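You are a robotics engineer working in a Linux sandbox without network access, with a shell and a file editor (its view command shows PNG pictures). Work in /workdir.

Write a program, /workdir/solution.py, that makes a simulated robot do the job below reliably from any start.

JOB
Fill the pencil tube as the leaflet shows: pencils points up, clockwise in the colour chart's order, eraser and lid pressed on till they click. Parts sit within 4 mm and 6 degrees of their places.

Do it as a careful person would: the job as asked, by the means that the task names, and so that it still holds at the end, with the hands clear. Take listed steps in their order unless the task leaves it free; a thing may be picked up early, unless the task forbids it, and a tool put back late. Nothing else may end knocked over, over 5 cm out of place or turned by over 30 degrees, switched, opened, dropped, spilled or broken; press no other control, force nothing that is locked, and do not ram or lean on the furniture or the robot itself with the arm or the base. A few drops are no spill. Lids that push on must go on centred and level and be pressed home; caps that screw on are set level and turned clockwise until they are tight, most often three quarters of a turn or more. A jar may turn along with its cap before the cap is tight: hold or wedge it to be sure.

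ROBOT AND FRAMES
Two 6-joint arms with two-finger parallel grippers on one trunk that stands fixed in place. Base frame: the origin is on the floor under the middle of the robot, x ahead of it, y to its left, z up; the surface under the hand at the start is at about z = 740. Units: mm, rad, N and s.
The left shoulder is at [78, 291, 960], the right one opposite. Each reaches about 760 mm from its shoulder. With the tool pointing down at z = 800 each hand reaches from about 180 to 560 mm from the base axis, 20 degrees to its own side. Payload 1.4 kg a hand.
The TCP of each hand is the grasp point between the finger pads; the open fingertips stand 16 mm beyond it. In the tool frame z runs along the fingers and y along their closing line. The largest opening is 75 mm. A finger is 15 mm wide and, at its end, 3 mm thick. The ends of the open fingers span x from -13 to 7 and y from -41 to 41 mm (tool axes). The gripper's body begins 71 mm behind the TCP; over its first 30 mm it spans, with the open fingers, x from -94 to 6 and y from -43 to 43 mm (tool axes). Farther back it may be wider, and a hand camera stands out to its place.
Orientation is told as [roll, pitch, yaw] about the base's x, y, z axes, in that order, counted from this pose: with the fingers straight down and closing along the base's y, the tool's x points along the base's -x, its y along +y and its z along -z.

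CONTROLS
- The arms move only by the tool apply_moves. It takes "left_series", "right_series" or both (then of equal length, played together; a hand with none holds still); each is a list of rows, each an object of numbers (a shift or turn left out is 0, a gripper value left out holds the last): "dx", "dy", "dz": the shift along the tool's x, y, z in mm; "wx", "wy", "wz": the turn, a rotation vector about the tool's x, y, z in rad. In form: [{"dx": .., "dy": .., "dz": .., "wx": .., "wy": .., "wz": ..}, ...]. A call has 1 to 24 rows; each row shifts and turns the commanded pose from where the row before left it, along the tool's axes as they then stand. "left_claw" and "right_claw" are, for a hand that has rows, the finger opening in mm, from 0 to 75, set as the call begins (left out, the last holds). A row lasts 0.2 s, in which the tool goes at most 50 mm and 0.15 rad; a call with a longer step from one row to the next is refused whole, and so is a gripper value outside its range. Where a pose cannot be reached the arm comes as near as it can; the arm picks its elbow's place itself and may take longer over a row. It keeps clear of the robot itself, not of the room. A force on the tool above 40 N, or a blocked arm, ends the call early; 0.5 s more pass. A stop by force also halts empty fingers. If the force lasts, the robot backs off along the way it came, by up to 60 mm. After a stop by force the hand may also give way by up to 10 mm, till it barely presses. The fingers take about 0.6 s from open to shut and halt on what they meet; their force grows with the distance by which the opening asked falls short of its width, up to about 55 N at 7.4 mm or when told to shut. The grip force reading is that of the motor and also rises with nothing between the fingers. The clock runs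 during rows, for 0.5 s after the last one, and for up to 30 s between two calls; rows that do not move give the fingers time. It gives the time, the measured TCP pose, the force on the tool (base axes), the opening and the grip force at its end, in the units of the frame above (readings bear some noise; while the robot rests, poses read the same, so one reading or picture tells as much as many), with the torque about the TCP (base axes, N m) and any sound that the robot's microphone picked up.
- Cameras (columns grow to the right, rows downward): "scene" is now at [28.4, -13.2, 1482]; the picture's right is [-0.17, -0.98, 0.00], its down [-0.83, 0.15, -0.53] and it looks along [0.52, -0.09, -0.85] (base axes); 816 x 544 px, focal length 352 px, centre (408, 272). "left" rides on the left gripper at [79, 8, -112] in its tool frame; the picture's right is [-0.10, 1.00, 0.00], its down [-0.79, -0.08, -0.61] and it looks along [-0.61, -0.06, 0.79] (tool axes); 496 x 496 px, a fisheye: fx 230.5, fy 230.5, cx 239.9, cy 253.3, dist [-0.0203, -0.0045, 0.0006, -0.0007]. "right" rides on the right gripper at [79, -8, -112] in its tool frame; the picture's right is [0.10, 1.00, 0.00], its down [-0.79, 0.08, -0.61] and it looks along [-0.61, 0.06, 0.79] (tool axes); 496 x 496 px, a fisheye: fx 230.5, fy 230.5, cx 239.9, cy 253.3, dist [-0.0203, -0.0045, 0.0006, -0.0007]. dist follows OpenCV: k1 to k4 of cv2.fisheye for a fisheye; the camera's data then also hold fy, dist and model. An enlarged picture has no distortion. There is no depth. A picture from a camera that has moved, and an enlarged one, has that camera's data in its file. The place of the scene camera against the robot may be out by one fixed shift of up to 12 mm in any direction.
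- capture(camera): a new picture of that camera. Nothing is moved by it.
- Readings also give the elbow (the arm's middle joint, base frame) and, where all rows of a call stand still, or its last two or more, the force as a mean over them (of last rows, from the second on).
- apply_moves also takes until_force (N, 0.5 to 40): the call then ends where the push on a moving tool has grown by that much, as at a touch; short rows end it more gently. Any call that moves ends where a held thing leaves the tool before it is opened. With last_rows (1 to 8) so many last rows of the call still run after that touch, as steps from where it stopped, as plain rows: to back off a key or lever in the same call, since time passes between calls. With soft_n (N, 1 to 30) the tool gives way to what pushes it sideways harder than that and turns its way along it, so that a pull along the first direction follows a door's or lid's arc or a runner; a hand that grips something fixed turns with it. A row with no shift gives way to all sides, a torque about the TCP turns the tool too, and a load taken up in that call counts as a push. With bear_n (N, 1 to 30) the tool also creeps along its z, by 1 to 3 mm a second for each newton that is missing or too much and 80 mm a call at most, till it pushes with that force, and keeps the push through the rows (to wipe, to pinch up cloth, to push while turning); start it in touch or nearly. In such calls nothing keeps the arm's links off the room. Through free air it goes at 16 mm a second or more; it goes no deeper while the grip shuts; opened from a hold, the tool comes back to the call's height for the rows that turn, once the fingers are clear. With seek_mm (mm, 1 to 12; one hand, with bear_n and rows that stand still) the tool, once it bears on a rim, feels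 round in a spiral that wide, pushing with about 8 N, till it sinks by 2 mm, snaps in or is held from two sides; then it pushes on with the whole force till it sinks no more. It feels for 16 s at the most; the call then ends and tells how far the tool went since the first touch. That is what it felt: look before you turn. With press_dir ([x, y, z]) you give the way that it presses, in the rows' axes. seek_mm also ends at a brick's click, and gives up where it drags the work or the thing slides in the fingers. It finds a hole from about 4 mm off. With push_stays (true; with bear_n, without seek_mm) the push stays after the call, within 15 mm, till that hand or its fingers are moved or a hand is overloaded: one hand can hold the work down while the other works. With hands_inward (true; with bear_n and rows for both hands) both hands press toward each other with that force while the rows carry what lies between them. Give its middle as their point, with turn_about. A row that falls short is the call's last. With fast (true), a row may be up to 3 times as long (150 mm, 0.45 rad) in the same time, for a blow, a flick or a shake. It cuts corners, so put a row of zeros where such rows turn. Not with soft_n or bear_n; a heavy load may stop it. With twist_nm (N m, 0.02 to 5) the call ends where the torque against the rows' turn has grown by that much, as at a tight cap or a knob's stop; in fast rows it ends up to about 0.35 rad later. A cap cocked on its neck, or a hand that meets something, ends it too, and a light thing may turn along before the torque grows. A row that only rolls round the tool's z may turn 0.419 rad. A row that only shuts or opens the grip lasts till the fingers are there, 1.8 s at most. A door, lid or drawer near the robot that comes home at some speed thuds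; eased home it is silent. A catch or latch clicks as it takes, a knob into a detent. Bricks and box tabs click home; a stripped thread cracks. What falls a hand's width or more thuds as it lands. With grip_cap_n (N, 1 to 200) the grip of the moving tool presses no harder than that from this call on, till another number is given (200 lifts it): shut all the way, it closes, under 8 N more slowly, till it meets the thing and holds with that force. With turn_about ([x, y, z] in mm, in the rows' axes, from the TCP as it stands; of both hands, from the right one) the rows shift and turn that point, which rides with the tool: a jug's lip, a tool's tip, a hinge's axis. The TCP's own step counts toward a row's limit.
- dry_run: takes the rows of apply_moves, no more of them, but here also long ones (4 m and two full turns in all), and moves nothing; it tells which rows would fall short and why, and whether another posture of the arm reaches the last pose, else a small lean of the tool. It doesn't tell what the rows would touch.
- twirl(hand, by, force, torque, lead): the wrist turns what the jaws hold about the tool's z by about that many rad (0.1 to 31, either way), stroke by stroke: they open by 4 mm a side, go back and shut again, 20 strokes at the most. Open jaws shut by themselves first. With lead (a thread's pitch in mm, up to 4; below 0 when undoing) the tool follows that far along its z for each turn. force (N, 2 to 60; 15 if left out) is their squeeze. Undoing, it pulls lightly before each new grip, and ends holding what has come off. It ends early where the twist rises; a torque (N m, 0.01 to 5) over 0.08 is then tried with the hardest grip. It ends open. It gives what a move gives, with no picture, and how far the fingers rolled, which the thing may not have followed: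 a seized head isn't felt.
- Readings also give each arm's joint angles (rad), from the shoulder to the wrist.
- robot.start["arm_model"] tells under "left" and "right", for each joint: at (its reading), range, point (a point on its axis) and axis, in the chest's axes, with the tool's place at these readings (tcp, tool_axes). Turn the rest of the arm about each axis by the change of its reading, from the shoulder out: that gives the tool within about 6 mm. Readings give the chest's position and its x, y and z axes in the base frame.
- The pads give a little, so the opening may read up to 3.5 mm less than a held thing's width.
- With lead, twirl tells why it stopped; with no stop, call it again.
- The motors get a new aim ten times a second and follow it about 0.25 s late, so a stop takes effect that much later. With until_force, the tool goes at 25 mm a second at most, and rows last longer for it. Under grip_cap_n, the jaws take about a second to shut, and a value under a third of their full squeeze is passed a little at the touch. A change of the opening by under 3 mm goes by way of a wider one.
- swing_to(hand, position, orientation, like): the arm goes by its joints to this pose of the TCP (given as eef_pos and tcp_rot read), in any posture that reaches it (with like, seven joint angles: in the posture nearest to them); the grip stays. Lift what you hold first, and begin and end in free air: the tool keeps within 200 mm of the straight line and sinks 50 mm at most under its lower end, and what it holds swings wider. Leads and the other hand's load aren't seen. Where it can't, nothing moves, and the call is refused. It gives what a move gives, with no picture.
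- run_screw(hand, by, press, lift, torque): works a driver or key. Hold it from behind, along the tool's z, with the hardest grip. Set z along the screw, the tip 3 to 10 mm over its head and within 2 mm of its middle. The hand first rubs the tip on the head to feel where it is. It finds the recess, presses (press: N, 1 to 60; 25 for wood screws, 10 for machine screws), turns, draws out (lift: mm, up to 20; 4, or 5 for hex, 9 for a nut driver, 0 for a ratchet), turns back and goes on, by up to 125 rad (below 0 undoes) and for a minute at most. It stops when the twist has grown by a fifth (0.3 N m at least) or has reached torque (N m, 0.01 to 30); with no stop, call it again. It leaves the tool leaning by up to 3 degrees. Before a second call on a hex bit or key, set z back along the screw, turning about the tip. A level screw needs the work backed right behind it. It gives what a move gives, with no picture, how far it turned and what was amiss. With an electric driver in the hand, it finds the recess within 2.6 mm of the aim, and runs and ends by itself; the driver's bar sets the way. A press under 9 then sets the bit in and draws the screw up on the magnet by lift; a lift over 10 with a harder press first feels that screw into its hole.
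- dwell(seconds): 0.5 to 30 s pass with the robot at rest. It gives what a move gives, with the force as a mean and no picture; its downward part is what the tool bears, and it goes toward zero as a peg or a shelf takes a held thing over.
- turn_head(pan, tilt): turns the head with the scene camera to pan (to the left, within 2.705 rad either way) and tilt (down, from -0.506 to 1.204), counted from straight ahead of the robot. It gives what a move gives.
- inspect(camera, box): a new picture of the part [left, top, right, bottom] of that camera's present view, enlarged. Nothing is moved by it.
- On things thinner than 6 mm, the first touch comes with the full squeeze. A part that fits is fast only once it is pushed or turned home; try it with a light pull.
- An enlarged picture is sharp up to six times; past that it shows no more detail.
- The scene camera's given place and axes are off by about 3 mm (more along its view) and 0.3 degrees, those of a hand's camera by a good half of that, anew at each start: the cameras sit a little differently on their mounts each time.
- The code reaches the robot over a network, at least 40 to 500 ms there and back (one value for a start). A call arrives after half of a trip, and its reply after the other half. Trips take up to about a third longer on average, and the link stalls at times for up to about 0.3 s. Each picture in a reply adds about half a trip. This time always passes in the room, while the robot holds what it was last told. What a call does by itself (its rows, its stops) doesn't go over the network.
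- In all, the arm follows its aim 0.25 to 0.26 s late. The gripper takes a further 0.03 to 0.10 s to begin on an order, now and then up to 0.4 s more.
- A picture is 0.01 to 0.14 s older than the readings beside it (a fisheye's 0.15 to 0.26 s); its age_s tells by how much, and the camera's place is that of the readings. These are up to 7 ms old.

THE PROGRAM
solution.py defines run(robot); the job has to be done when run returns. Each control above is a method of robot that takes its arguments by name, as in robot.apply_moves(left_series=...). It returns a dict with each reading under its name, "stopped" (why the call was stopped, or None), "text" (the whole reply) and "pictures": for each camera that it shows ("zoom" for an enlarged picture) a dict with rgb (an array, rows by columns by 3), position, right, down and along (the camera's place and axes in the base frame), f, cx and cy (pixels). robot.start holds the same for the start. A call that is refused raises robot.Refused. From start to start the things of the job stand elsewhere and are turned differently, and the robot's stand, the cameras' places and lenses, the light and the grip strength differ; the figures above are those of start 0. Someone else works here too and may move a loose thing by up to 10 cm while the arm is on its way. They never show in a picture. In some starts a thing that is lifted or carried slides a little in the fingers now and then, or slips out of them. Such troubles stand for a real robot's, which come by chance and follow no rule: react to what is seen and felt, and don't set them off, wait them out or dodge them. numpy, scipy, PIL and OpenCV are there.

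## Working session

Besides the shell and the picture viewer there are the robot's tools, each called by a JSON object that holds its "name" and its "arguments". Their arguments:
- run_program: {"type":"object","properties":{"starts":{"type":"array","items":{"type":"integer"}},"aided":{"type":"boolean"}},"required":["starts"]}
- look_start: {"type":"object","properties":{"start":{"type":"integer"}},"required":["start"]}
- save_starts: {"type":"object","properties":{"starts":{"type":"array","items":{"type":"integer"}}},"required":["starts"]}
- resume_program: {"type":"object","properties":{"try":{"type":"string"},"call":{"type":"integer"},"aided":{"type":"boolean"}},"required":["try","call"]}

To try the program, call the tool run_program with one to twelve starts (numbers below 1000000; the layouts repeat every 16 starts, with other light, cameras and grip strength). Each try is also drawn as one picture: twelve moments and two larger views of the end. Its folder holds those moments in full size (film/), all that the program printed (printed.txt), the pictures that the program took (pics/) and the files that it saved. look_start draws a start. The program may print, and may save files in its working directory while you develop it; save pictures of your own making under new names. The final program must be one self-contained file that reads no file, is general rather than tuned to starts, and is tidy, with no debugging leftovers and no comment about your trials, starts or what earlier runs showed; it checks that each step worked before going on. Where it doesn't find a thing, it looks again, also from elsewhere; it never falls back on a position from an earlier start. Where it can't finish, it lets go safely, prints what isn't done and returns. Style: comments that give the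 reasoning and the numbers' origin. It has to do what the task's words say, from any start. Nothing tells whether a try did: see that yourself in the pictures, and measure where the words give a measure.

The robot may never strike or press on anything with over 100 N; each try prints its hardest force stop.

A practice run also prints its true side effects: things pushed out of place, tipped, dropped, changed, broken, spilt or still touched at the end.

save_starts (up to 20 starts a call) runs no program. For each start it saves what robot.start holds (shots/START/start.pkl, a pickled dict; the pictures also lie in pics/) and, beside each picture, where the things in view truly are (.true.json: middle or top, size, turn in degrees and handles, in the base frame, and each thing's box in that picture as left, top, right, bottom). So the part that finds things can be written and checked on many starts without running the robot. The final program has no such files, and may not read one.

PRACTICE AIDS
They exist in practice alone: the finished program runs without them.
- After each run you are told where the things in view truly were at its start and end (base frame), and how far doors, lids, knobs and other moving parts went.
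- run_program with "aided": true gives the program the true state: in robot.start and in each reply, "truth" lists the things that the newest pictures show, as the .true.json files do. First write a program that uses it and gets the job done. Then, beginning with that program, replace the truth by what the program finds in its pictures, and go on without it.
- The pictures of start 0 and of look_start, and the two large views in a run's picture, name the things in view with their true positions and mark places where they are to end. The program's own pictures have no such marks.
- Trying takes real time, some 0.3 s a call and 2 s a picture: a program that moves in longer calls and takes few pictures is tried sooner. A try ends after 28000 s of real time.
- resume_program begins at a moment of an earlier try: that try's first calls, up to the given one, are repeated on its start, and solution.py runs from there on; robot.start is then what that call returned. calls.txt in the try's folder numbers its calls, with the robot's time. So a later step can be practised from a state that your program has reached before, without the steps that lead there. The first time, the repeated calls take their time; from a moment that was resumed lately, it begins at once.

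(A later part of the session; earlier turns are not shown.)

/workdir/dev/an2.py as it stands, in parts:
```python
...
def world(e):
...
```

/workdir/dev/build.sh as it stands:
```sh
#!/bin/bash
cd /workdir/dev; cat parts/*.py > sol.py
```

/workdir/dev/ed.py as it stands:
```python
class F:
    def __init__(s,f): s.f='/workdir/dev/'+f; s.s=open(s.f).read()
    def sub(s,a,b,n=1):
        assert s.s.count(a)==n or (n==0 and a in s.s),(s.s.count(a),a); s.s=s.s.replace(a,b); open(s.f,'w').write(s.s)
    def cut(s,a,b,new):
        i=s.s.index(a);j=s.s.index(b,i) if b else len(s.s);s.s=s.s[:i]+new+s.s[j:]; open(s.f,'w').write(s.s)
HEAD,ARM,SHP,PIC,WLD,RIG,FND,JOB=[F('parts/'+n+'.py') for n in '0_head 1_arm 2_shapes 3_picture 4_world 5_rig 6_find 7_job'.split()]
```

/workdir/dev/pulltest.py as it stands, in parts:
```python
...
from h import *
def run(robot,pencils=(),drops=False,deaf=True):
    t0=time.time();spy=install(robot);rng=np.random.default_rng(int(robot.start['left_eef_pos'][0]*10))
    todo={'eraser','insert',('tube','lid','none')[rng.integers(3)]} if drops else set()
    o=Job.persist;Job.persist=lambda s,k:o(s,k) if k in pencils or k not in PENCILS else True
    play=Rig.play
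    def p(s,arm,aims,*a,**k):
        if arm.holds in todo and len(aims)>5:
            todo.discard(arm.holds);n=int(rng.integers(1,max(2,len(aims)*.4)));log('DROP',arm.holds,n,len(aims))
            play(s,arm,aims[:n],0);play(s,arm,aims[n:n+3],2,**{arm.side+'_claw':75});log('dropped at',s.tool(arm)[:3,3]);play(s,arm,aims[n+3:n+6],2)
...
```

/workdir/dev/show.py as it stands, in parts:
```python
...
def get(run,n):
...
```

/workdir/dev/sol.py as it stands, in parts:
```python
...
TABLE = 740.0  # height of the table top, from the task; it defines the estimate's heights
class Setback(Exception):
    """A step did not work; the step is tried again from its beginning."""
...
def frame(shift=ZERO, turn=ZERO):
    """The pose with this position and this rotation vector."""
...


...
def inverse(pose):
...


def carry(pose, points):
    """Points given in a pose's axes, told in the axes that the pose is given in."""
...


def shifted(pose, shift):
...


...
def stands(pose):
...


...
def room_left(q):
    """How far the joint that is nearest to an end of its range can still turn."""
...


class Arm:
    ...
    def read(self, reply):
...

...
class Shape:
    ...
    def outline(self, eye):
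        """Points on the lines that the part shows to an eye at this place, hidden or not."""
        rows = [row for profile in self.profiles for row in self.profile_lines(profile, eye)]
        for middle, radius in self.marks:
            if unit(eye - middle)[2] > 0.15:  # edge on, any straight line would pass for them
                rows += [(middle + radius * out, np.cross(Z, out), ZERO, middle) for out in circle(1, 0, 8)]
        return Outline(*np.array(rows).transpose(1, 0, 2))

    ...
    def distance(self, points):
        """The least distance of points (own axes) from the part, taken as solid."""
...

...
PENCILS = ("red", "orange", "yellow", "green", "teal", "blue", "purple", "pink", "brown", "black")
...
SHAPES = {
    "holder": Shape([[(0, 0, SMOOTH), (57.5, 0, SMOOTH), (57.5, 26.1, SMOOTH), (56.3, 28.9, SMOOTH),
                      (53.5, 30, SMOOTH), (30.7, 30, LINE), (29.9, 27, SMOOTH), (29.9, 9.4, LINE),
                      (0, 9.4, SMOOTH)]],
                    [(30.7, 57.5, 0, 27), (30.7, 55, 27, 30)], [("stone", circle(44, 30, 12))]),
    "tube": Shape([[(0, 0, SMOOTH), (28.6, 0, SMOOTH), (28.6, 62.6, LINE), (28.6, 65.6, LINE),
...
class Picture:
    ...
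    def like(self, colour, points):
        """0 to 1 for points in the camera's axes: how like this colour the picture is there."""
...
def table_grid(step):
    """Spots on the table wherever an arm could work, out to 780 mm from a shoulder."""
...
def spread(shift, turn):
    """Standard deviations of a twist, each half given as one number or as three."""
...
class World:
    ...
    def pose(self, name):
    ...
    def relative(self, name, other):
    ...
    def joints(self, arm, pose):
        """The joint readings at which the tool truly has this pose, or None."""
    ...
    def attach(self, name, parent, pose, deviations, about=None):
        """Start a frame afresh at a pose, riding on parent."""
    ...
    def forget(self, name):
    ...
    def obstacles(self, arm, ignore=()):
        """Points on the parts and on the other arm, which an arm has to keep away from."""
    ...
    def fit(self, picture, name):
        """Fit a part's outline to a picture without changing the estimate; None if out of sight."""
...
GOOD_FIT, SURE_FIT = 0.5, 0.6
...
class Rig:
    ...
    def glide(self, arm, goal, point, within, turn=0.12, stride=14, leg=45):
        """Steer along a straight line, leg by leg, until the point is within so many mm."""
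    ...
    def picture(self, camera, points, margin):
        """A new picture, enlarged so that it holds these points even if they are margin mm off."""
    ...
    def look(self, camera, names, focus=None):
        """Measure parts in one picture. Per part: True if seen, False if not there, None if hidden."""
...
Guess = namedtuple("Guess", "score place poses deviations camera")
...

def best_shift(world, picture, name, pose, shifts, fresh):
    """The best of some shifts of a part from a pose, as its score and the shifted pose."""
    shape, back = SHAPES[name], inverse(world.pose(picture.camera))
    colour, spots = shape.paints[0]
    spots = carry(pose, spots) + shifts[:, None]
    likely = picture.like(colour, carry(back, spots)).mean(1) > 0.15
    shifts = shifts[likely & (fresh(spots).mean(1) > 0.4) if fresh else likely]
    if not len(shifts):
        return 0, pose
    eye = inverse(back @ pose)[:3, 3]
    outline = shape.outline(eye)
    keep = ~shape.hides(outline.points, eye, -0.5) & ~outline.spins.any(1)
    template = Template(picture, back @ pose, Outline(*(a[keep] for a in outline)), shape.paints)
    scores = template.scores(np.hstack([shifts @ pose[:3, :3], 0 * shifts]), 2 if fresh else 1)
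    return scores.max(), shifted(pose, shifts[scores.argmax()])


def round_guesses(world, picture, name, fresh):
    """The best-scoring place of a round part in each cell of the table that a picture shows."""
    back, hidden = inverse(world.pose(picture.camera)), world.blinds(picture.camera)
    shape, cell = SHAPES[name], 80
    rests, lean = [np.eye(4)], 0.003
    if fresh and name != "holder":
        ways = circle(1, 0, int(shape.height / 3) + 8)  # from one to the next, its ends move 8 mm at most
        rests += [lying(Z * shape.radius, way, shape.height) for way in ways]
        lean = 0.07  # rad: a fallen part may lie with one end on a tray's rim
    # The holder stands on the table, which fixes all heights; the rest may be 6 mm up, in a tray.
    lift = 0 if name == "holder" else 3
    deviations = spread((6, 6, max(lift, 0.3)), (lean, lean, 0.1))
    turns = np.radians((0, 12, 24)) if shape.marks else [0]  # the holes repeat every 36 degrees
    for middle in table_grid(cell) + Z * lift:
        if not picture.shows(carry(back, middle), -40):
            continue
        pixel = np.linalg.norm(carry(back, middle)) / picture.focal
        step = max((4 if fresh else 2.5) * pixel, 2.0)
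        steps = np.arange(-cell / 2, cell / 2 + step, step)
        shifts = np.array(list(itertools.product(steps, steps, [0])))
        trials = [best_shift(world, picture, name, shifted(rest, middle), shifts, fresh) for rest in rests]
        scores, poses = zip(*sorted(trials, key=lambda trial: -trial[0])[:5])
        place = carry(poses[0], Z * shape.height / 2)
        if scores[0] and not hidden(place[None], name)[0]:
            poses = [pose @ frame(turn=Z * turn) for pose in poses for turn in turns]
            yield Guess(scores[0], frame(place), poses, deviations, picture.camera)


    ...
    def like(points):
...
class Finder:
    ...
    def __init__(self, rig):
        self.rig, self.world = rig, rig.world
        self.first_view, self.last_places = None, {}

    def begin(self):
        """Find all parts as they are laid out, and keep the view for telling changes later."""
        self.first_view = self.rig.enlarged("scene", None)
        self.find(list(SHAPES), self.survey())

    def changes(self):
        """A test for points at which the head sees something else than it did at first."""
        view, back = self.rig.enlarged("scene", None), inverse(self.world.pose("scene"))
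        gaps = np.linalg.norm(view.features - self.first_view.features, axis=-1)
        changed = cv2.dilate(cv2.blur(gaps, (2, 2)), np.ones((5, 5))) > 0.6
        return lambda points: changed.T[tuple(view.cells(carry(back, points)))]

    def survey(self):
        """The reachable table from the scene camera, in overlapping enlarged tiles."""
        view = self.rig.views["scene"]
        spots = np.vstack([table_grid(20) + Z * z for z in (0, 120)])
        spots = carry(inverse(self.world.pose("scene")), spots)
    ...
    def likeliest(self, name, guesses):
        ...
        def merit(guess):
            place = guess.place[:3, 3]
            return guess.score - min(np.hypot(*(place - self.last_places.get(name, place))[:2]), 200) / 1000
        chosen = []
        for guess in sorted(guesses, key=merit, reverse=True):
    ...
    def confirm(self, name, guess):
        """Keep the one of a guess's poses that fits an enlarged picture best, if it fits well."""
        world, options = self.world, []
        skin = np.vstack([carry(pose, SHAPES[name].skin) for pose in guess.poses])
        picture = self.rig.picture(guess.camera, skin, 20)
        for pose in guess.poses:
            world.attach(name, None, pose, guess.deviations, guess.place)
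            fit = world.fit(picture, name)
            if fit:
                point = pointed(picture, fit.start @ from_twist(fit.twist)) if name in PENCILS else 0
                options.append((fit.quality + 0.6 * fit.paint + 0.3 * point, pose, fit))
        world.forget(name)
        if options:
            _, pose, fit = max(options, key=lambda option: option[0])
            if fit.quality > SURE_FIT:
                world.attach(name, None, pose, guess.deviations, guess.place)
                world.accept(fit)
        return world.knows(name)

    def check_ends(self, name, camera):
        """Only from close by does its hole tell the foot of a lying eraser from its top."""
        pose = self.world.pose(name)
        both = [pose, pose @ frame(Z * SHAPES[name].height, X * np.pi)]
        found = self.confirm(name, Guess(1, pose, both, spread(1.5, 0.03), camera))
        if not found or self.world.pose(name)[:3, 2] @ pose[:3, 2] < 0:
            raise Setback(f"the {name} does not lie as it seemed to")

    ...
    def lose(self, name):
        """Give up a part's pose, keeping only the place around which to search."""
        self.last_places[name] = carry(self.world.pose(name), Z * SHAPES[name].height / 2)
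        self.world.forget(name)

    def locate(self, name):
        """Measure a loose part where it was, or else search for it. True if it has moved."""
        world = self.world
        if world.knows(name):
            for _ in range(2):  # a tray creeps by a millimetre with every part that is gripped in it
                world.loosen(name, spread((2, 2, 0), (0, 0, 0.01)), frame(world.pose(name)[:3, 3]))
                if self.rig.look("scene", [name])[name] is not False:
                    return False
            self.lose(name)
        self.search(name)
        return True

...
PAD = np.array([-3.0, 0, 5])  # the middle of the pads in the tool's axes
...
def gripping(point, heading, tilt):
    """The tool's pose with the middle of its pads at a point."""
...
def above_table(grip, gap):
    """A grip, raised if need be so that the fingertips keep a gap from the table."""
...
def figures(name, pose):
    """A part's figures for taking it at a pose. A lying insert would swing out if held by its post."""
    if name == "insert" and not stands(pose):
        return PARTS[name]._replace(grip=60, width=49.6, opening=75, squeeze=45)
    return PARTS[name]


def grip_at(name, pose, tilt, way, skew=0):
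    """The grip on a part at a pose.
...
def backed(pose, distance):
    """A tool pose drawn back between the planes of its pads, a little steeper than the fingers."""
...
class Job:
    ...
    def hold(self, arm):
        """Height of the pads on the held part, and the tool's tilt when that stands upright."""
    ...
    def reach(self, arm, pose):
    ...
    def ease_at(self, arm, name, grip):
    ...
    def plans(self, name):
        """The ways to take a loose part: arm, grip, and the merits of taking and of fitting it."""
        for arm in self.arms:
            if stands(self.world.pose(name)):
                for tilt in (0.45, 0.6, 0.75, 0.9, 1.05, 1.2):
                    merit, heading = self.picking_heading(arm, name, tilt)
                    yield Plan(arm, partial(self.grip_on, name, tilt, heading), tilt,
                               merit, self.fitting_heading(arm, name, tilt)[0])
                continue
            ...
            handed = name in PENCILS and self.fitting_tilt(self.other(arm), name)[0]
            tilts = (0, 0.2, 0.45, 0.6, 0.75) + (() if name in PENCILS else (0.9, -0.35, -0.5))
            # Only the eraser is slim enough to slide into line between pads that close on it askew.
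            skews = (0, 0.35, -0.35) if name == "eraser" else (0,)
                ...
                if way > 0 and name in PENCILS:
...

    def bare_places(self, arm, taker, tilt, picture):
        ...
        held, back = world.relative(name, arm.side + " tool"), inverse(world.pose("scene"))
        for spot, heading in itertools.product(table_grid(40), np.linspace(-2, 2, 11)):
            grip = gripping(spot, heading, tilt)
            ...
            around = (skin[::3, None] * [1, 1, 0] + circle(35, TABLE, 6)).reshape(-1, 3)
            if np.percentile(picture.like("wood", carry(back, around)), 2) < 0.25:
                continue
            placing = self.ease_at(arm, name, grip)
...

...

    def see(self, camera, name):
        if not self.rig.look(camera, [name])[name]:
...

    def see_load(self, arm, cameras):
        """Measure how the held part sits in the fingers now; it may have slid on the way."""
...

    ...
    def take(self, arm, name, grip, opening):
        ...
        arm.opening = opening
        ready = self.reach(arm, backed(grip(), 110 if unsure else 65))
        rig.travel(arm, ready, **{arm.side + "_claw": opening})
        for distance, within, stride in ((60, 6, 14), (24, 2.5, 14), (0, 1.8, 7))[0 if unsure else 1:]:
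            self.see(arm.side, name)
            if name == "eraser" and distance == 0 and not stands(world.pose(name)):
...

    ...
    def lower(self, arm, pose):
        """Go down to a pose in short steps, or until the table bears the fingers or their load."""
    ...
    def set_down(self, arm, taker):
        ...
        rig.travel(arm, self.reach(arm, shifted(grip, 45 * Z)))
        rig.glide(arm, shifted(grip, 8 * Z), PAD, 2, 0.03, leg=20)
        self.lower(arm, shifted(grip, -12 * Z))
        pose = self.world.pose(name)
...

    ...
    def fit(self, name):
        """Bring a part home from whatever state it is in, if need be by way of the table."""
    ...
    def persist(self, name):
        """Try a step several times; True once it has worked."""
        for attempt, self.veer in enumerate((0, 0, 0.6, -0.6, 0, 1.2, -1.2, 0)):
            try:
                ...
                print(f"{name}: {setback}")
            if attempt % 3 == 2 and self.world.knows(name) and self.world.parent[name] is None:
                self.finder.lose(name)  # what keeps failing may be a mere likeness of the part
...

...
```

View /workdir/v/a.jpg

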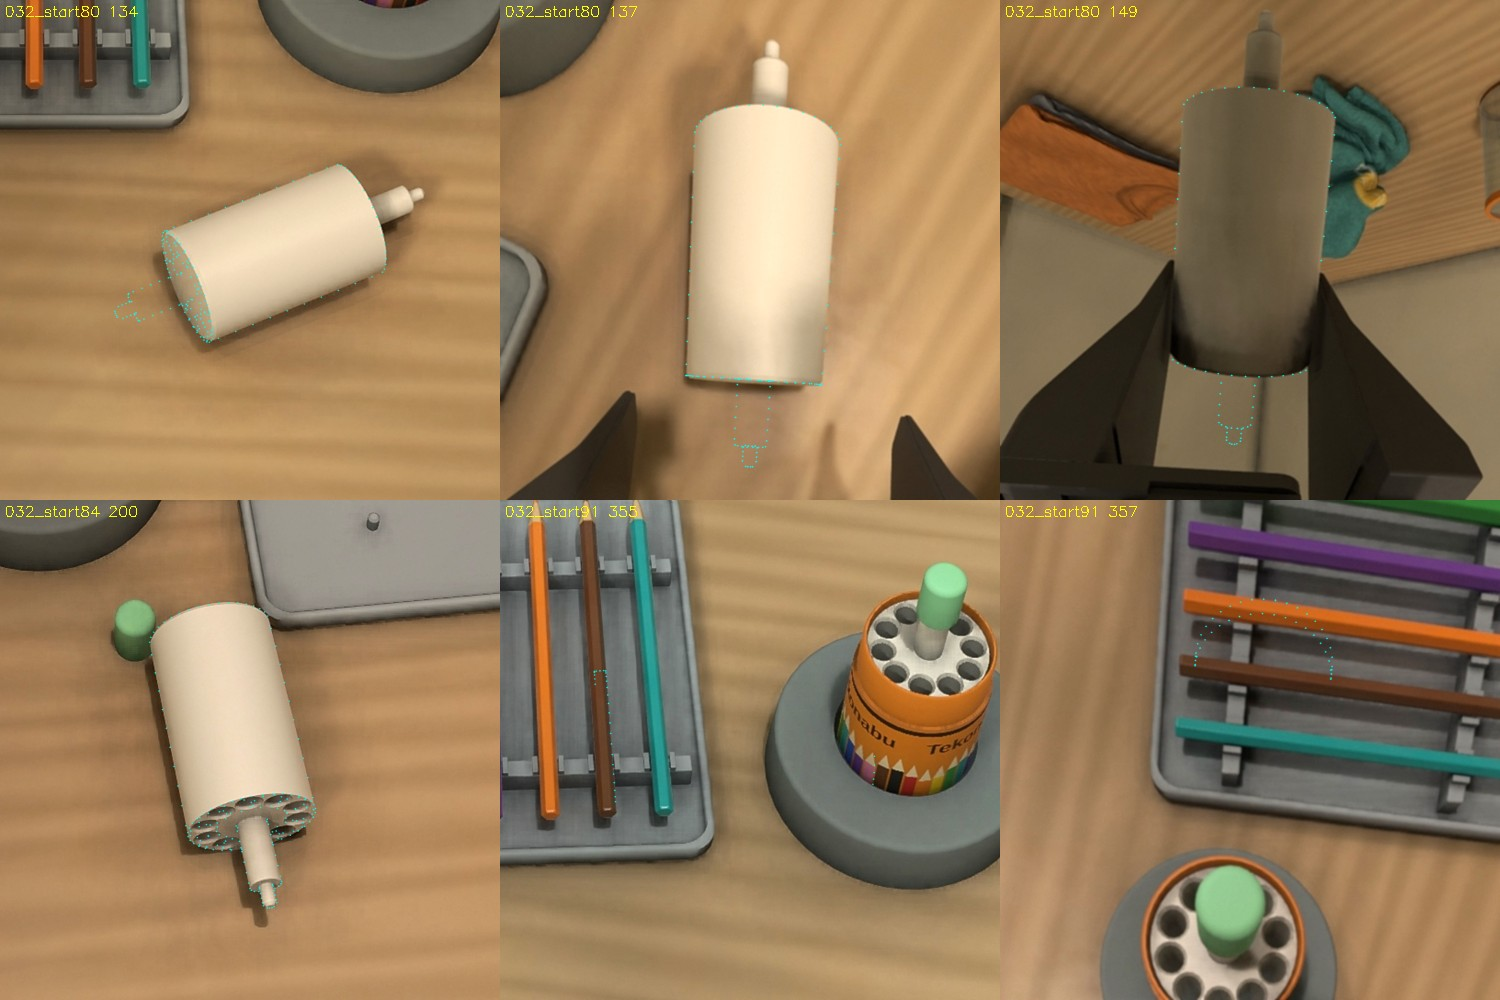

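View /workdir/runs/032_start91/film.png

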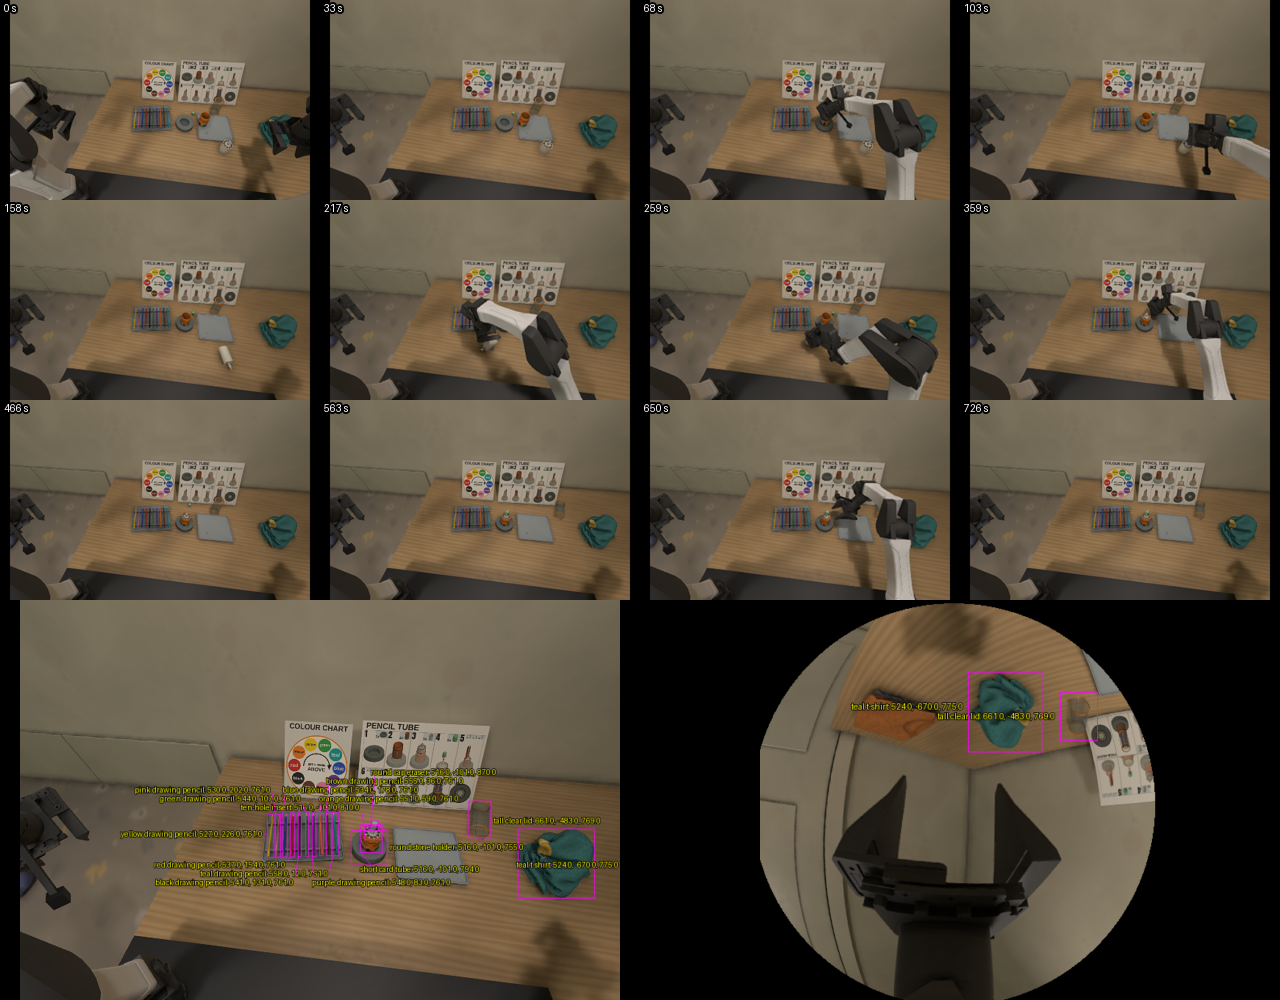

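```bash
cd /workdir/dev; cat > bp2.py <<'EOF'
from h import *
import glob
run,n=sys.argv[1],int(sys.argv[2])
job=pickle.loads(zlib.decompress(open(f'/workdir/runs/{run}/L/ck{n:04d}.pkl','rb').read()))
arm=next(a for a in job.arms if a.holds);name=arm.holds;w=job.world
np.set_printoptions(precision=2)
print(arm.side,name,'hold',job.hold(arm),'pose',w.pose(name)[:3,3],w.pose(name)[:3,2])
tilt=job.hold(arm)[1];held=w.relative(name,arm.side+' tool')
for lean in (tilt,tilt-np.sign(tilt)*np.pi/2):
    print('lean',lean);R=[]
    for spot,heading in itertools.product(table_grid(80),np.linspace(-2,2,11)):
        grip=gripping(spot,heading,lean);skin=carry(grip@held,SHAPES[name].skin);grip=above_table(shifted(grip,Z*(TABLE-skin[:,2].min())),0)
        p=job.ease_at(arm,name,grip)
        if p>0: R.append((*spot[:2],heading,p,*[job.ease_at(t,name,grip_at(name,grip@held,tl,1)) for t in job.arms for tl in(-.5,-.35)]))
    R=np.array(R)
    if len(R): print(len(R));print(R[np.argsort(-np.minimum(R[:,3],R[:,4:].max(1)))][:14])
EOF
python3 bp2.py 032_start84 182; python3 bp2.py 032_start84 213; grep -n -A8 "^def table_grid" sol.py; ls ../runs/032_start84/pics | head -80 | tr '\n' ' '
```

```text
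right insert hold (np.float64(59.57324971383507), np.float64(-1.9203162253967632)) pose [ 326.02 -437.99  797.87] [-0.9   0.44 -0.02]
lean -1.9203162253967632
lean -0.3495198986018666
254
[[ 230.   -720.      0.4     1.     -1.     -1.      1.      1.  ]
 [ 230.   -640.      0.4     1.     -1.     -1.      1.      1.  ]
 [ 230.   -640.      0.      1.     -1.     -1.      1.      0.87]
 [ 230.   -640.      0.8     1.     -1.     -1.      0.8     1.  ]
 [ 390.   -640.      0.8     1.     -1.     -1.      0.74    1.  ]
 [ 310.   -640.      0.8     1.     -1.     -1.      0.87    1.  ]
 [ 310.   -640.      0.4     1.     -1.     -1.      1.      1.  ]
 [ 230.   -560.      0.4     1.     -1.     -1.      1.      1.  ]
 [ 310.   -560.     -2.      1.     -1.     -1.      1.      1.  ]
 [ 310.   -560.      0.8     1.     -1.     -1.      1.      1.  ]
 [ 230.   -560.      0.8     1.     -1.     -1.      1.      1.  ]
 [ 310.   -560.      0.4     1.     -1.     -1.      1.      1.  ]
 [ 390.   -480.      0.8     1.     -1.     -1.      1.      1.  ]
 [ 390.   -480.     -2.      1.     -1.     -1.      1.      1.  ]]
left insert hold (np.float64(60.23182948692189), np.float64(1.2145374529108879)) pose [ 407.64 -110.81  796.44] [-1.    0.01 -0.01]
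lean 1.2145374529108879
lean -0.3562588738840087
206
[[310.   -80.     0.8    1.     1.     1.    -1.    -0.66]
 [230.     0.     0.8    1.     1.     1.    -1.    -1.  ]
 [310.     0.     0.8    1.     0.85   1.    -1.    -1.  ]
 [310.     0.     0.4    1.     0.94   1.    -1.    -1.  ]
 [230.    80.     0.8    1.     1.     1.    -1.    -1.  ]
 [390.     0.     0.8    1.     0.74   1.    -1.    -1.  ]
 [310.   160.     0.8    1.     1.     1.    -1.    -1.  ]
 [310.   160.     0.4    1.     0.96   1.    -1.    -1.  ]
 [310.   160.     1.2    1.     1.     1.    -1.    -1.  ]
 [310.   160.    -1.6    1.     1.     1.    -1.    -1.  ]
 [310.   160.    -0.8    1.     0.54   1.     1.     0.64]
 [310.    80.     1.2    1.     1.     1.    -1.    -1.  ]
 [310.    80.     0.     1.     0.43   1.    -1.    -1.  ]
 [310.    80.     0.4    1.     0.88   1.    -1.    -1.  ]]
512:def table_grid(step):
513-    """Spots on the table wherever an arm could work, out to 780 mm from a shoulder."""
514-    x, y = np.meshgrid(np.arange(230, 800, step), np.arange(-720, 560, step))
515-    spots = np.column_stack([x.ravel(), y.ravel(), np.full(x.size, TABLE)])
516-    return spots[np.hypot(spots[:, 0] - 60, abs(spots[:, 1]) - 300) < 780]
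517-
518-
519-def point_motions(outline):
520-    """How each outline point moves with a twist of its part; turning a round part moves none."""
000_left.json 000_left.png 000_right.json 000_right.png 000_scene.json 000_scene.png 007_scene.json 007_scene.png 008_zoom.json 008_zoom.png 009_zoom.json 009_zoom.png 010_zoom.json 010_zoom.png 012_zoom.json 012_zoom.png 013_zoom.json 013_zoom.png 015_zoom.json 015_zoom.png 016_zoom.json 016_zoom.png 018_zoom.json 018_zoom.png 019_zoom.json 019_zoom.png 020_zoom.json 020_zoom.png 021_zoom.json 021_zoom.png 022_zoom.json 022_zoom.png 023_zoom.json 023_zoom.png 025_zoom.json 025_zoom.png 026_zoom.json 026_zoom.png 027_zoom.json 027_zoom.png 028_zoom.json 028_zoom.png 029_zoom.json 029_zoom.png 030_zoom.json 030_zoom.png 032_zoom.json 032_zoom.png 033_zoom.json 033_zoom.png 034_zoom.json 034_zoom.png 037_zoom.json 037_zoom.png 040_zoom.json 040_zoom.png 044_zoom.json 044_zoom.png 049_zoom.json 049_zoom.png 068_zoom.json 068_zoom.png 069_zoom.json 069_zoom.png 070_zoom.json 070_zoom.png 071_zoom.json 071_zoom.png 072_zoom.json 072_zoom.png 073_zoom.json 073_zoom.png 075_zoom.json 075_zoom.png 076_zoom.json 076_zoom.png 077_zoom.json 077_zoom.png 078_scene.json 078_scene.png 
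```

View /workdir/runs/032_start84/film.png

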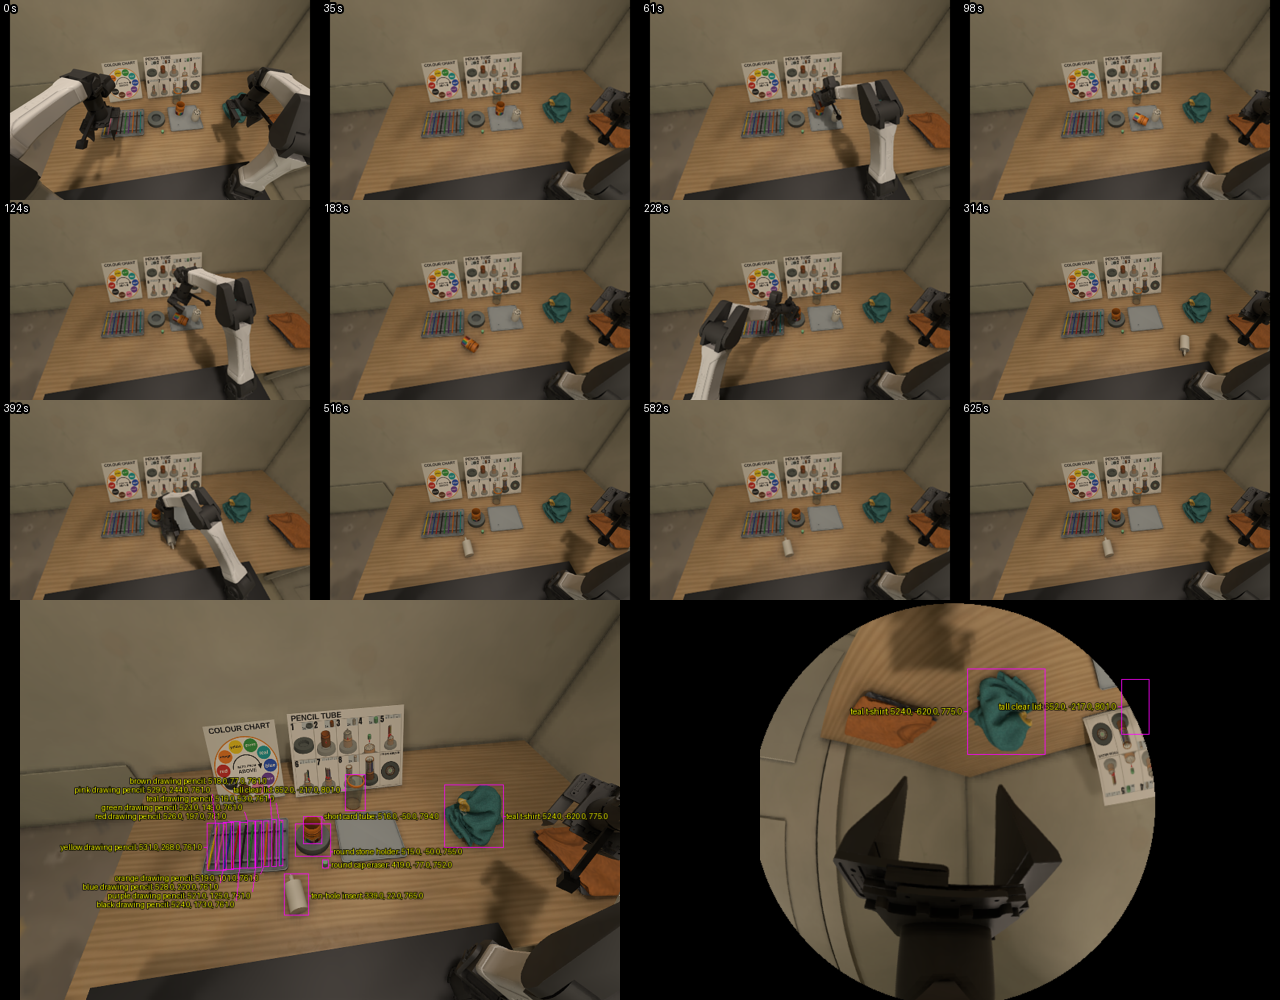

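```bash
cd /workdir/dev; cp -r parts parts_032; cat > e5.py <<'EOF'
from ed import *
FND.sub('''def best_shift(''','''def likenesses(name, pose):
    """The poses in which a round part has much the same outline: turned, and if it lies, end for end."""
    shape = SHAPES[name]
    body = shape.solids[shape.solids[:, 1] > shape.radius / 2, 3].max()
    ends = [pose] if stands(pose) else [pose, pose @ frame(Z * body, X * np.pi)]
    turns = np.radians((0, 12, 24)) if shape.marks else [0]  # the holes repeat every 36 degrees
    return [end @ frame(turn=Z * turn) for end in ends for turn in turns]


def best_shift(''')
FND.sub('''    turns = np.radians((0, 12, 24)) if shape.marks else [0]  # the holes repeat every 36 degrees
    for middle''','''    for middle''')
FND.sub("poses = [pose @ frame(turn=Z * turn) for pose in poses for turn in turns]","poses = [likeness for pose in poses for likeness in likenesses(name, pose)]")
FND.sub('''                options.append((fit.quality + 0.6 * fit.paint + 0.3 * point, pose, fit))
''','''                # Each point counts, or a pose that hides its telling lines would win; 60 are usual.
                edges = (fit.quality - GOOD_FIT) * fit.count / 60
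                options.append((edges + 0.6 * fit.paint + 0.3 * point, pose, fit))
''')
FND.sub('''        both = [pose, pose @ frame(Z * SHAPES[name].height, X * np.pi)]
        found = self.confirm(name, Guess(1, pose, both, spread(1.5, 0.03), camera))
''','''        found = self.confirm(name, Guess(1, pose, likenesses(name, pose), spread(1.5, 0.03), camera))
''')
FND.sub('''        self.first_view, self.last_places = None, {}
''','''        self.first_view, self.last_places = None, {}
        self.misses = {name: [] for name in SHAPES}  # where a hand's camera did not show a part

    def middle(self, name):
        return carry(self.world.pose(name), Z * SHAPES[name].height / 2)

    def is_decoy(self, name, place):
        """Missed twice from close by, what the head sees there merely looks like the part."""
        return sum(np.linalg.norm(place - miss) < 40 for miss in self.misses[name]) > 1

    def see_closely(self, name, camera):
        """Measure a part with the camera of the hand that is closing in on it."""
        if not self.rig.look(camera, [name])[name]:
            self.misses[name].append(self.middle(name))
            if self.world.parent[name] is None and self.is_decoy(name, self.middle(name)):
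                self.world.forget(name)
            raise Setback(f"the {camera} camera does not show the {name} where it was")
''')
FND.sub('''            return guess.score - min(np.hypot(*(place - self.last_places.get(name, place))[:2]), 200) / 1000
''','''            away = np.hypot(*(place - self.last_places.get(name, place))[:2])
            return guess.score - min(away, 200) / 1000 - 0.3 * self.is_decoy(name, place)
''')
FND.sub("self.last_places[name] = carry(self.world.pose(name), Z * SHAPES[name].height / 2)","self.last_places[name] = self.middle(name)")
JOB.cut("    def see(self, camera, name):","    def see_load(","")
JOB.sub("self.see(arm.side, name)","self.finder.see_closely(name, arm.side)")
JOB.cut("            if attempt % 3 == 2","        return False\n\n    def work","")
JOB.sub("(0, 0, 0.6, -0.6, 0, 1.2, -1.2, 0)","(0, 0, 0.6, -0.6, 0, 1.2, -1.2, 0, 0.6, -0.6)")
JOB.sub("_replace(grip=60,","_replace(grip=66,")
JOB.sub('''            tilts = (0, 0.2, 0.45, 0.6, 0.75) + (() if name in PENCILS else (0.9, -0.35, -0.5))
''','''            # The insert is stood on the table first; with less lean, the hand would get there before it.
            back = (-0.5, -0.65 if name == "insert" else -0.35)
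            tilts = (0, 0.2, 0.45, 0.6, 0.75) + (() if name in PENCILS else (0.9, *back))
''')
JOB.sub('''        ready = self.reach(arm, backed(grip(), 110 if unsure else 65))
''','''        roomy = room_left(world.joints(arm, backed(grip(), 110))) > 0.08
        ready = self.reach(arm, backed(grip(), 110 if unsure and roomy else 65))
''')
JOB.sub('''        rig.glide(arm, shifted(grip, 8 * Z), PAD, 2, 0.03, leg=20)
        self.lower(''','''        with suppress(Setback):  # held up, it has met the table early
            rig.glide(arm, shifted(grip, 8 * Z), PAD, 2, 0.03, leg=20)
        self.lower(''')
JOB.sub('''            if np.percentile(picture.like("wood", carry(back, around)), 2) < 0.25:
''','''            if (np.percentile(picture.like("wood", carry(back, around)), 2) < 0.25
                    or SHAPES[name].distance(carry(inverse(grip @ held), others)) < 30):
''')
JOB.sub('''        for spot, heading in itertools.product(table_grid(40)''','''        others = world.obstacles(arm)
        for spot, heading in itertools.product(table_grid(40)''')
EOF
python3 e5.py && ./build.sh && python3 undef.py sol.py | grep -v "^unused \."
cat > ends.py <<'EOF'
from show import *
import re,os
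for lg in sorted(glob.glob('/workdir/runs/0[23]*/log.txt')):
  run=lg.split('/')[-2]
  for l in open(lg):
    m=re.match(r'(\d+) CONFIRM (insert|eraser|tube|lid) True',l)
    if not m or int(m[1])<40 or not os.path.exists(f'/workdir/runs/{run}/L/{int(m[1]):04d}.pkl'): continue
    try: cam,names,pic,w0,w=get(run,int(m[1]))
    except Exception as e: continue
    name=m[2];pose=w.pose(name)
    if stands(pose): continue
    out=[]
    for p in likenesses(name,pose):
        w.attach(name,None,p,spread((6,6,3),(.07,.07,.1)) if cam=='scene' else spread(1.5,.03),frame(carry(pose,Z*SHAPES[name].height/2)));f=w.fit(pic,name)
        out.append(((f.quality-.5)*f.count/60+.6*f.paint,f.quality,f.count,f.paint) if f else (0,0,0,0))
    k=len(out)//2;print(run,m[1],cam,name,'| '.join('%.2f q%.2f/%d p%.2f '%max(o) for o in(out[:k],out[k:])))
EOF
time python3 ends.py
```

```text
unused globals {'FINGER', 'SHAFT', 'run'}
unused methods []
unread attrs set()
long []
022_start0 154 scene insert 0.54 q0.53/124 p0.80 | 0.27 q0.46/92 p0.54 
022_start1 126 scene insert 1.04 q0.83/116 p0.67 | 0.58 q0.66/86 p0.58 
022_start1 156 scene insert 1.40 q0.82/186 p0.67 | 0.54 q0.63/86 p0.60 
022_start15 149 scene insert 0.42 q0.52/102 p0.65 | 0.39 q0.44/94 p0.81 
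022_start4 124 scene insert 1.81 q0.93/186 p0.80 | 0.68 q0.73/78 p0.64 
022_start4 148 scene insert 1.72 q0.90/186 p0.80 | 0.70 q0.74/78 p0.64 
022_start4 172 scene insert 1.80 q0.93/186 p0.80 | 0.77 q0.74/78 p0.76 
022_start4 195 scene insert 1.72 q0.90/186 p0.82 | 0.77 q0.74/82 p0.74 
022_start4 219 scene insert 0.47 q0.50/97 p0.79 | 0.57 q0.56/86 p0.82 
032_start80 103 scene insert 0.99 q0.91/70 p0.86 | 1.71 q0.88/186 p0.89 
032_start84 63 scene tube 1.49 q0.92/160 p0.63 | -0.08 q0.43/152 p0.18 
032_start84 173 scene insert 1.36 q0.79/186 p0.76 | 0.65 q0.70/78 p0.65 
032_start84 253 scene insert 0.96 q0.85/84 p0.79 | 0.37 q0.47/186 p0.76 
032_start84 262 scene insert 0.97 q0.86/84 p0.78 | 0.38 q0.48/185 p0.76 
032_start84 275 scene insert 0.99 q0.87/84 p0.78 | 0.36 q0.47/186 p0.76 
032_start90 120 scene insert 1.62 q0.88/186 p0.74 | 0.71 q0.70/84 p0.73 
032_start91 97 scene insert 1.52 q0.85/184 p0.75 | 0.59 q0.63/86 p0.68 
032_start91 355 scene lid 0.41 q0.85/44 p0.25 | 0.47 q0.44/81 p0.91 
032_start91 381 scene lid 0.39 q0.83/44 p0.25 | 0.34 q0.37/76 p0.86 
032_start91 420 scene lid 0.36 q0.73/57 p0.25 | 0.47 q0.43/82 p0.94 
real	0m7.041s
user	0m13.516s
sys	0m0.204s
```

```bash
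cd /workdir/dev; sed 's/drops=False,deaf=True/drops=True,deaf=False/' pulltest.py > ../solution.py
```

```text
(no output)
```

{"name": "run_program", "arguments": {"starts": [80,84,83,87]}}

```text
start 80: the program ran to its end; ended at 206 s after 121 calls; force stops 0; side effects: none; picture: runs/033_start80/film.png
truly, at the start (base frame, mm): round stone holder middle [500.0, -155.0, 755.0], turned -93.0 degrees; short card tube middle [336.0, -186.0, 784.0], turned -6.0 degrees; ten-hole insert middle [665.0, -321.0, 796.0], turned 175.0 degrees; red drawing pencil middle [519.0, 103.0, 761.0], turned -89.0 degrees; orange drawing pencil middle [521.0, 7.0, 761.0], turned -89.0 degrees; yellow drawing pencil middle [519.0, 175.0, 761.0], turned -89.0 degrees; green drawing pencil middle [520.0, 55.0, 761.0], turned -89.0 degrees; teal drawing pencil middle [521.0, -41.0, 761.0], turned -89.0 degrees; blue drawing pencil middle [519.0, 127.0, 761.0], turned -89.0 degrees; purple drawing pencil middle [520.0, 31.0, 761.0], turned -89.0 degrees; pink drawing pencil middle [519.0, 151.0, 761.0], turned -89.0 degrees; brown drawing pencil middle [521.0, -17.0, 761.0], turned -89.0 degrees; black drawing pencil middle [520.0, 79.0, 761.0], turned -89.0 degrees; round cap eraser middle [642.0, -141.0, 752.0], turned 79.0 degrees; tall clear lid middle [569.0, -530.0, 801.0], turned -104.0 degrees; pencil tray middle [520.0, 67.0, 750.0], turned -89.0 degrees
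truly, at the end (base frame, mm): round stone holder middle [500.0, -155.0, 755.0], turned -93.0 degrees; short card tube middle [500.0, -156.0, 794.0], turned -9.0 degrees; ten-hole insert middle [663.0, -407.0, 765.0], turned -37.0 degrees; red drawing pencil middle [519.0, 103.0, 761.0], turned -89.0 degrees; orange drawing pencil middle [521.0, 7.0, 761.0], turned -89.0 degrees; yellow drawing pencil middle [519.0, 175.0, 761.0], turned -89.0 degrees; green drawing pencil middle [520.0, 55.0, 761.0], turned -89.0 degrees; teal drawing pencil middle [521.0, -41.0, 761.0], turned -89.0 degrees; blue drawing pencil middle [519.0, 127.0, 761.0], turned -89.0 degrees; purple drawing pencil middle [520.0, 31.0, 761.0], turned -89.0 degrees; pink drawing pencil middle [519.0, 151.0, 761.0], turned -89.0 degrees; brown drawing pencil middle [521.0, -17.0, 761.0], turned -89.0 degrees; black drawing pencil middle [520.0, 79.0, 761.0], turned -89.0 degrees; round cap eraser middle [642.0, -141.0, 752.0], turned 79.0 degrees; tall clear lid middle [569.0, -530.0, 801.0], turned -104.0 degrees; teal t-shirt middle [524.0, -720.0, 775.0]
87 insert: the right arm was stopped: test drop
104 insert: no hand reaches the insert
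106 insert: no hand reaches the insert
108 insert: no hand reaches the insert
110 insert: no hand reaches the insert
112 insert: no hand reaches the insert
114 insert: no hand reaches the insert
116 insert: no hand reaches the insert
118 insert: no hand reaches the insert
120 insert: no hand reaches the insert
121 Not fitted: insert, eraser, red, orange, yellow, green, teal, blue, purple, pink, brown, black, lid

start 84: the program ran to its end; ended at 940 s after 509 calls; force stops 0; side effects: none; picture: runs/033_start84/film.png
truly, at the start (base frame, mm): round stone holder middle [515.0, -50.0, 755.0], turned -90.0 degrees; short card tube middle [551.0, -214.0, 790.0], turned 44.0 degrees; ten-hole insert middle [484.0, -303.0, 802.0], turned -153.0 degrees; red drawing pencil middle [526.0, 197.0, 761.0], turned -94.0 degrees; orange drawing pencil middle [519.0, 101.0, 761.0], turned -94.0 degrees; yellow drawing pencil middle [531.0, 268.0, 761.0], turned -94.0 degrees; green drawing pencil middle [523.0, 149.0, 761.0], turned -94.0 degrees; teal drawing pencil middle [516.0, 53.0, 761.0], turned -94.0 degrees; blue drawing pencil middle [528.0, 220.0, 761.0], turned -94.0 degrees; purple drawing pencil middle [521.0, 125.0, 761.0], turned -94.0 degrees; pink drawing pencil middle [529.0, 244.0, 761.0], turned -94.0 degrees; brown drawing pencil middle [518.0, 77.0, 761.0], turned -94.0 degrees; black drawing pencil middle [524.0, 173.0, 761.0], turned -94.0 degrees; round cap eraser middle [419.0, -77.0, 752.0], turned 163.0 degrees; tall clear lid middle [652.0, -217.0, 801.0], turned -168.0 degrees; pencil tray middle [524.0, 161.0, 750.0], turned -94.0 degrees
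truly, at the end (base frame, mm): round stone holder middle [515.0, -50.0, 755.0], turned -90.0 degrees; short card tube middle [516.0, -50.0, 794.0], turned 31.0 degrees; ten-hole insert middle [516.0, -50.0, 810.0], turned 13.0 degrees; red drawing pencil middle [526.0, 197.0, 761.0], turned -94.0 degrees; orange drawing pencil middle [519.0, 101.0, 761.0], turned -94.0 degrees; yellow drawing pencil middle [531.0, 268.0, 761.0], turned -94.0 degrees; green drawing pencil middle [523.0, 149.0, 761.0], turned -94.0 degrees; teal drawing pencil middle [516.0, 53.0, 761.0], turned -94.0 degrees; blue drawing pencil middle [528.0, 220.0, 761.0], turned -94.0 degrees; purple drawing pencil middle [521.0, 125.0, 761.0], turned -94.0 degrees; pink drawing pencil middle [529.0, 244.0, 761.0], turned -94.0 degrees; brown drawing pencil middle [518.0, 77.0, 761.0], turned -94.0 degrees; black drawing pencil middle [524.0, 173.0, 761.0], turned -94.0 degrees; round cap eraser middle [516.0, -50.0, 870.0], turned 180.0 degrees; tall clear lid middle [516.0, -50.0, 879.0], turned -112.0 degrees; teal t-shirt middle [524.0, -620.0, 775.0]
41 tube: the right arm was stopped: test drop
133 tube: the right camera does not show the tube where it was
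149 tube: the right camera does not show the tube where it was
171 tube: the right camera does not show the tube where it was
193 tube: the right camera does not show the tube where it was
263 insert: the right arm was stopped: test drop
379 eraser: the right arm was stopped: test drop
398 eraser: the right camera does not show the eraser where it was
409 eraser: the right camera does not show the eraser where it was
509 The pencil tube is filled and closed.

start 83: the program ran to its end; ended at 904 s after 514 calls; force stops 0; side effects: none; picture: runs/033_start83/film.png
truly, at the start (base frame, mm): round stone holder middle [505.0, -155.0, 755.0], turned -87.0 degrees; short card tube middle [514.0, -407.0, 790.0], turned -50.0 degrees; ten-hole insert middle [393.0, -124.0, 796.0], turned -9.0 degrees; red drawing pencil middle [520.0, 101.0, 761.0], turned -90.0 degrees; orange drawing pencil middle [520.0, 5.0, 761.0], turned -90.0 degrees; yellow drawing pencil middle [520.0, 173.0, 761.0], turned -90.0 degrees; green drawing pencil middle [520.0, 53.0, 761.0], turned -90.0 degrees; teal drawing pencil middle [520.0, -43.0, 761.0], turned -90.0 degrees; blue drawing pencil middle [520.0, 125.0, 761.0], turned -90.0 degrees; purple drawing pencil middle [520.0, 29.0, 761.0], turned -90.0 degrees; pink drawing pencil middle [520.0, 149.0, 761.0], turned -90.0 degrees; brown drawing pencil middle [520.0, -19.0, 761.0], turned -90.0 degrees; black drawing pencil middle [520.0, 77.0, 761.0], turned -90.0 degrees; round cap eraser middle [673.0, -240.0, 752.0], turned -68.0 degrees; tall clear lid middle [650.0, -318.0, 801.0], turned -161.0 degrees; pencil tray middle [520.0, 65.0, 750.0], turned -90.0 degrees
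truly, at the end (base frame, mm): round stone holder middle [505.0, -155.0, 755.0], turned -87.0 degrees; short card tube middle [505.0, -155.0, 794.0], turned 17.0 degrees; ten-hole insert middle [505.0, -155.0, 810.0], turned 173.0 degrees; red drawing pencil middle [520.0, 101.0, 761.0], turned -90.0 degrees; orange drawing pencil middle [520.0, 5.0, 761.0], turned -90.0 degrees; yellow drawing pencil middle [520.0, 173.0, 761.0], turned -90.0 degrees; green drawing pencil middle [520.0, 53.0, 761.0], turned -90.0 degrees; teal drawing pencil middle [520.0, -43.0, 761.0], turned -90.0 degrees; blue drawing pencil middle [520.0, 125.0, 761.0], turned -90.0 degrees; purple drawing pencil middle [520.0, 29.0, 761.0], turned -90.0 degrees; pink drawing pencil middle [520.0, 149.0, 761.0], turned -90.0 degrees; brown drawing pencil middle [520.0, -19.0, 761.0], turned -90.0 degrees; black drawing pencil middle [520.0, 77.0, 761.0], turned -90.0 degrees; round cap eraser middle [505.0, -155.0, 870.0], turned 21.0 degrees; tall clear lid middle [505.0, -155.0, 879.0], turned -111.0 degrees; teal t-shirt middle [524.0, -720.0, 775.0]
92 insert: the right arm was stopped: test drop
225 eraser: the right arm was stopped: test drop
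247 eraser: the right camera does not show the eraser where it was
257 eraser: the right camera does not show the eraser where it was
278 eraser: the right camera does not show the eraser where it was
299 eraser: the right camera does not show the eraser where it was
320 eraser: the right camera does not show the eraser where it was
341 eraser: the right camera does not show the eraser where it was
362 eraser: the right camera does not show the eraser where it was
436 lid: the right arm was stopped: test drop
514 The pencil tube is filled and closed.

start 87: the program ran to its end; ended at 782 s after 486 calls; force stops 0; side effects: none; picture: runs/033_start87/film.png
truly, at the start (base frame, mm): round stone holder middle [557.0, -253.0, 755.0], turned -84.0 degrees; short card tube middle [642.0, -437.0, 784.0], turned 66.0 degrees; ten-hole insert middle [621.0, -634.0, 796.0], turned -110.0 degrees; red drawing pencil middle [519.0, -3.0, 761.0], turned -90.0 degrees; orange drawing pencil middle [519.0, -99.0, 761.0], turned -90.0 degrees; yellow drawing pencil middle [520.0, 69.0, 761.0], turned -90.0 degrees; green drawing pencil middle [519.0, -51.0, 761.0], turned -90.0 degrees; teal drawing pencil middle [519.0, -147.0, 761.0], turned -90.0 degrees; blue drawing pencil middle [520.0, 21.0, 761.0], turned -90.0 degrees; purple drawing pencil middle [519.0, -75.0, 761.0], turned -90.0 degrees; pink drawing pencil middle [520.0, 45.0, 761.0], turned -90.0 degrees; brown drawing pencil middle [519.0, -123.0, 761.0], turned -90.0 degrees; black drawing pencil middle [519.0, -27.0, 761.0], turned -90.0 degrees; round cap eraser middle [553.0, -516.0, 758.0], turned -28.0 degrees; tall clear lid middle [366.0, -352.0, 801.0], turned -145.0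 degrees; pencil tray middle [520.0, -39.0, 750.0], turned -90.0 degrees
truly, at the end (base frame, mm): round stone holder middle [557.0, -253.0, 755.0], turned -84.0 degrees; short card tube middle [680.0, -397.0, 786.0], turned 85.0 degrees; ten-hole insert middle [621.0, -634.0, 796.0], turned -110.0 degrees; red drawing pencil middle [519.0, -3.0, 761.0], turned -90.0 degrees; orange drawing pencil middle [519.0, -99.0, 761.0], turned -90.0 degrees; yellow drawing pencil middle [520.0, 69.0, 761.0], turned -90.0 degrees; green drawing pencil middle [519.0, -51.0, 761.0], turned -90.0 degrees; teal drawing pencil middle [519.0, -147.0, 761.0], turned -90.0 degrees; blue drawing pencil middle [520.0, 21.0, 761.0], turned -90.0 degrees; purple drawing pencil middle [519.0, -75.0, 761.0], turned -90.0 degrees; pink drawing pencil middle [520.0, 45.0, 761.0], turned -90.0 degrees; brown drawing pencil middle [519.0, -123.0, 761.0], turned -90.0 degrees; black drawing pencil middle [519.0, -27.0, 761.0], turned -90.0 degrees; round cap eraser middle [553.0, -516.0, 758.0], turned -28.0 degrees; tall clear lid middle [366.0, -352.0, 801.0], turned -145.0 degrees; tube tray middle [515.0, -440.0, 747.0], turned -90.0 degrees
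48 tube: the right arm was stopped: test drop
93 tube: the right camera does not show the tube where it was
143 tube: no hand reaches the tube
184 tube: no hand reaches the tube
225 tube: no hand reaches the tube
281 tube: the tube is nowhere to be seen
320 tube: no hand reaches the tube
376 tube: the tube is nowhere to be seen
431 tube: the tube is nowhere to be seen
485 tube: the tube is nowhere to be seen
486 Not fitted: tube, insert, eraser, red, orange, yellow, green, teal, blue, purple, pink, brown, black, lid
```

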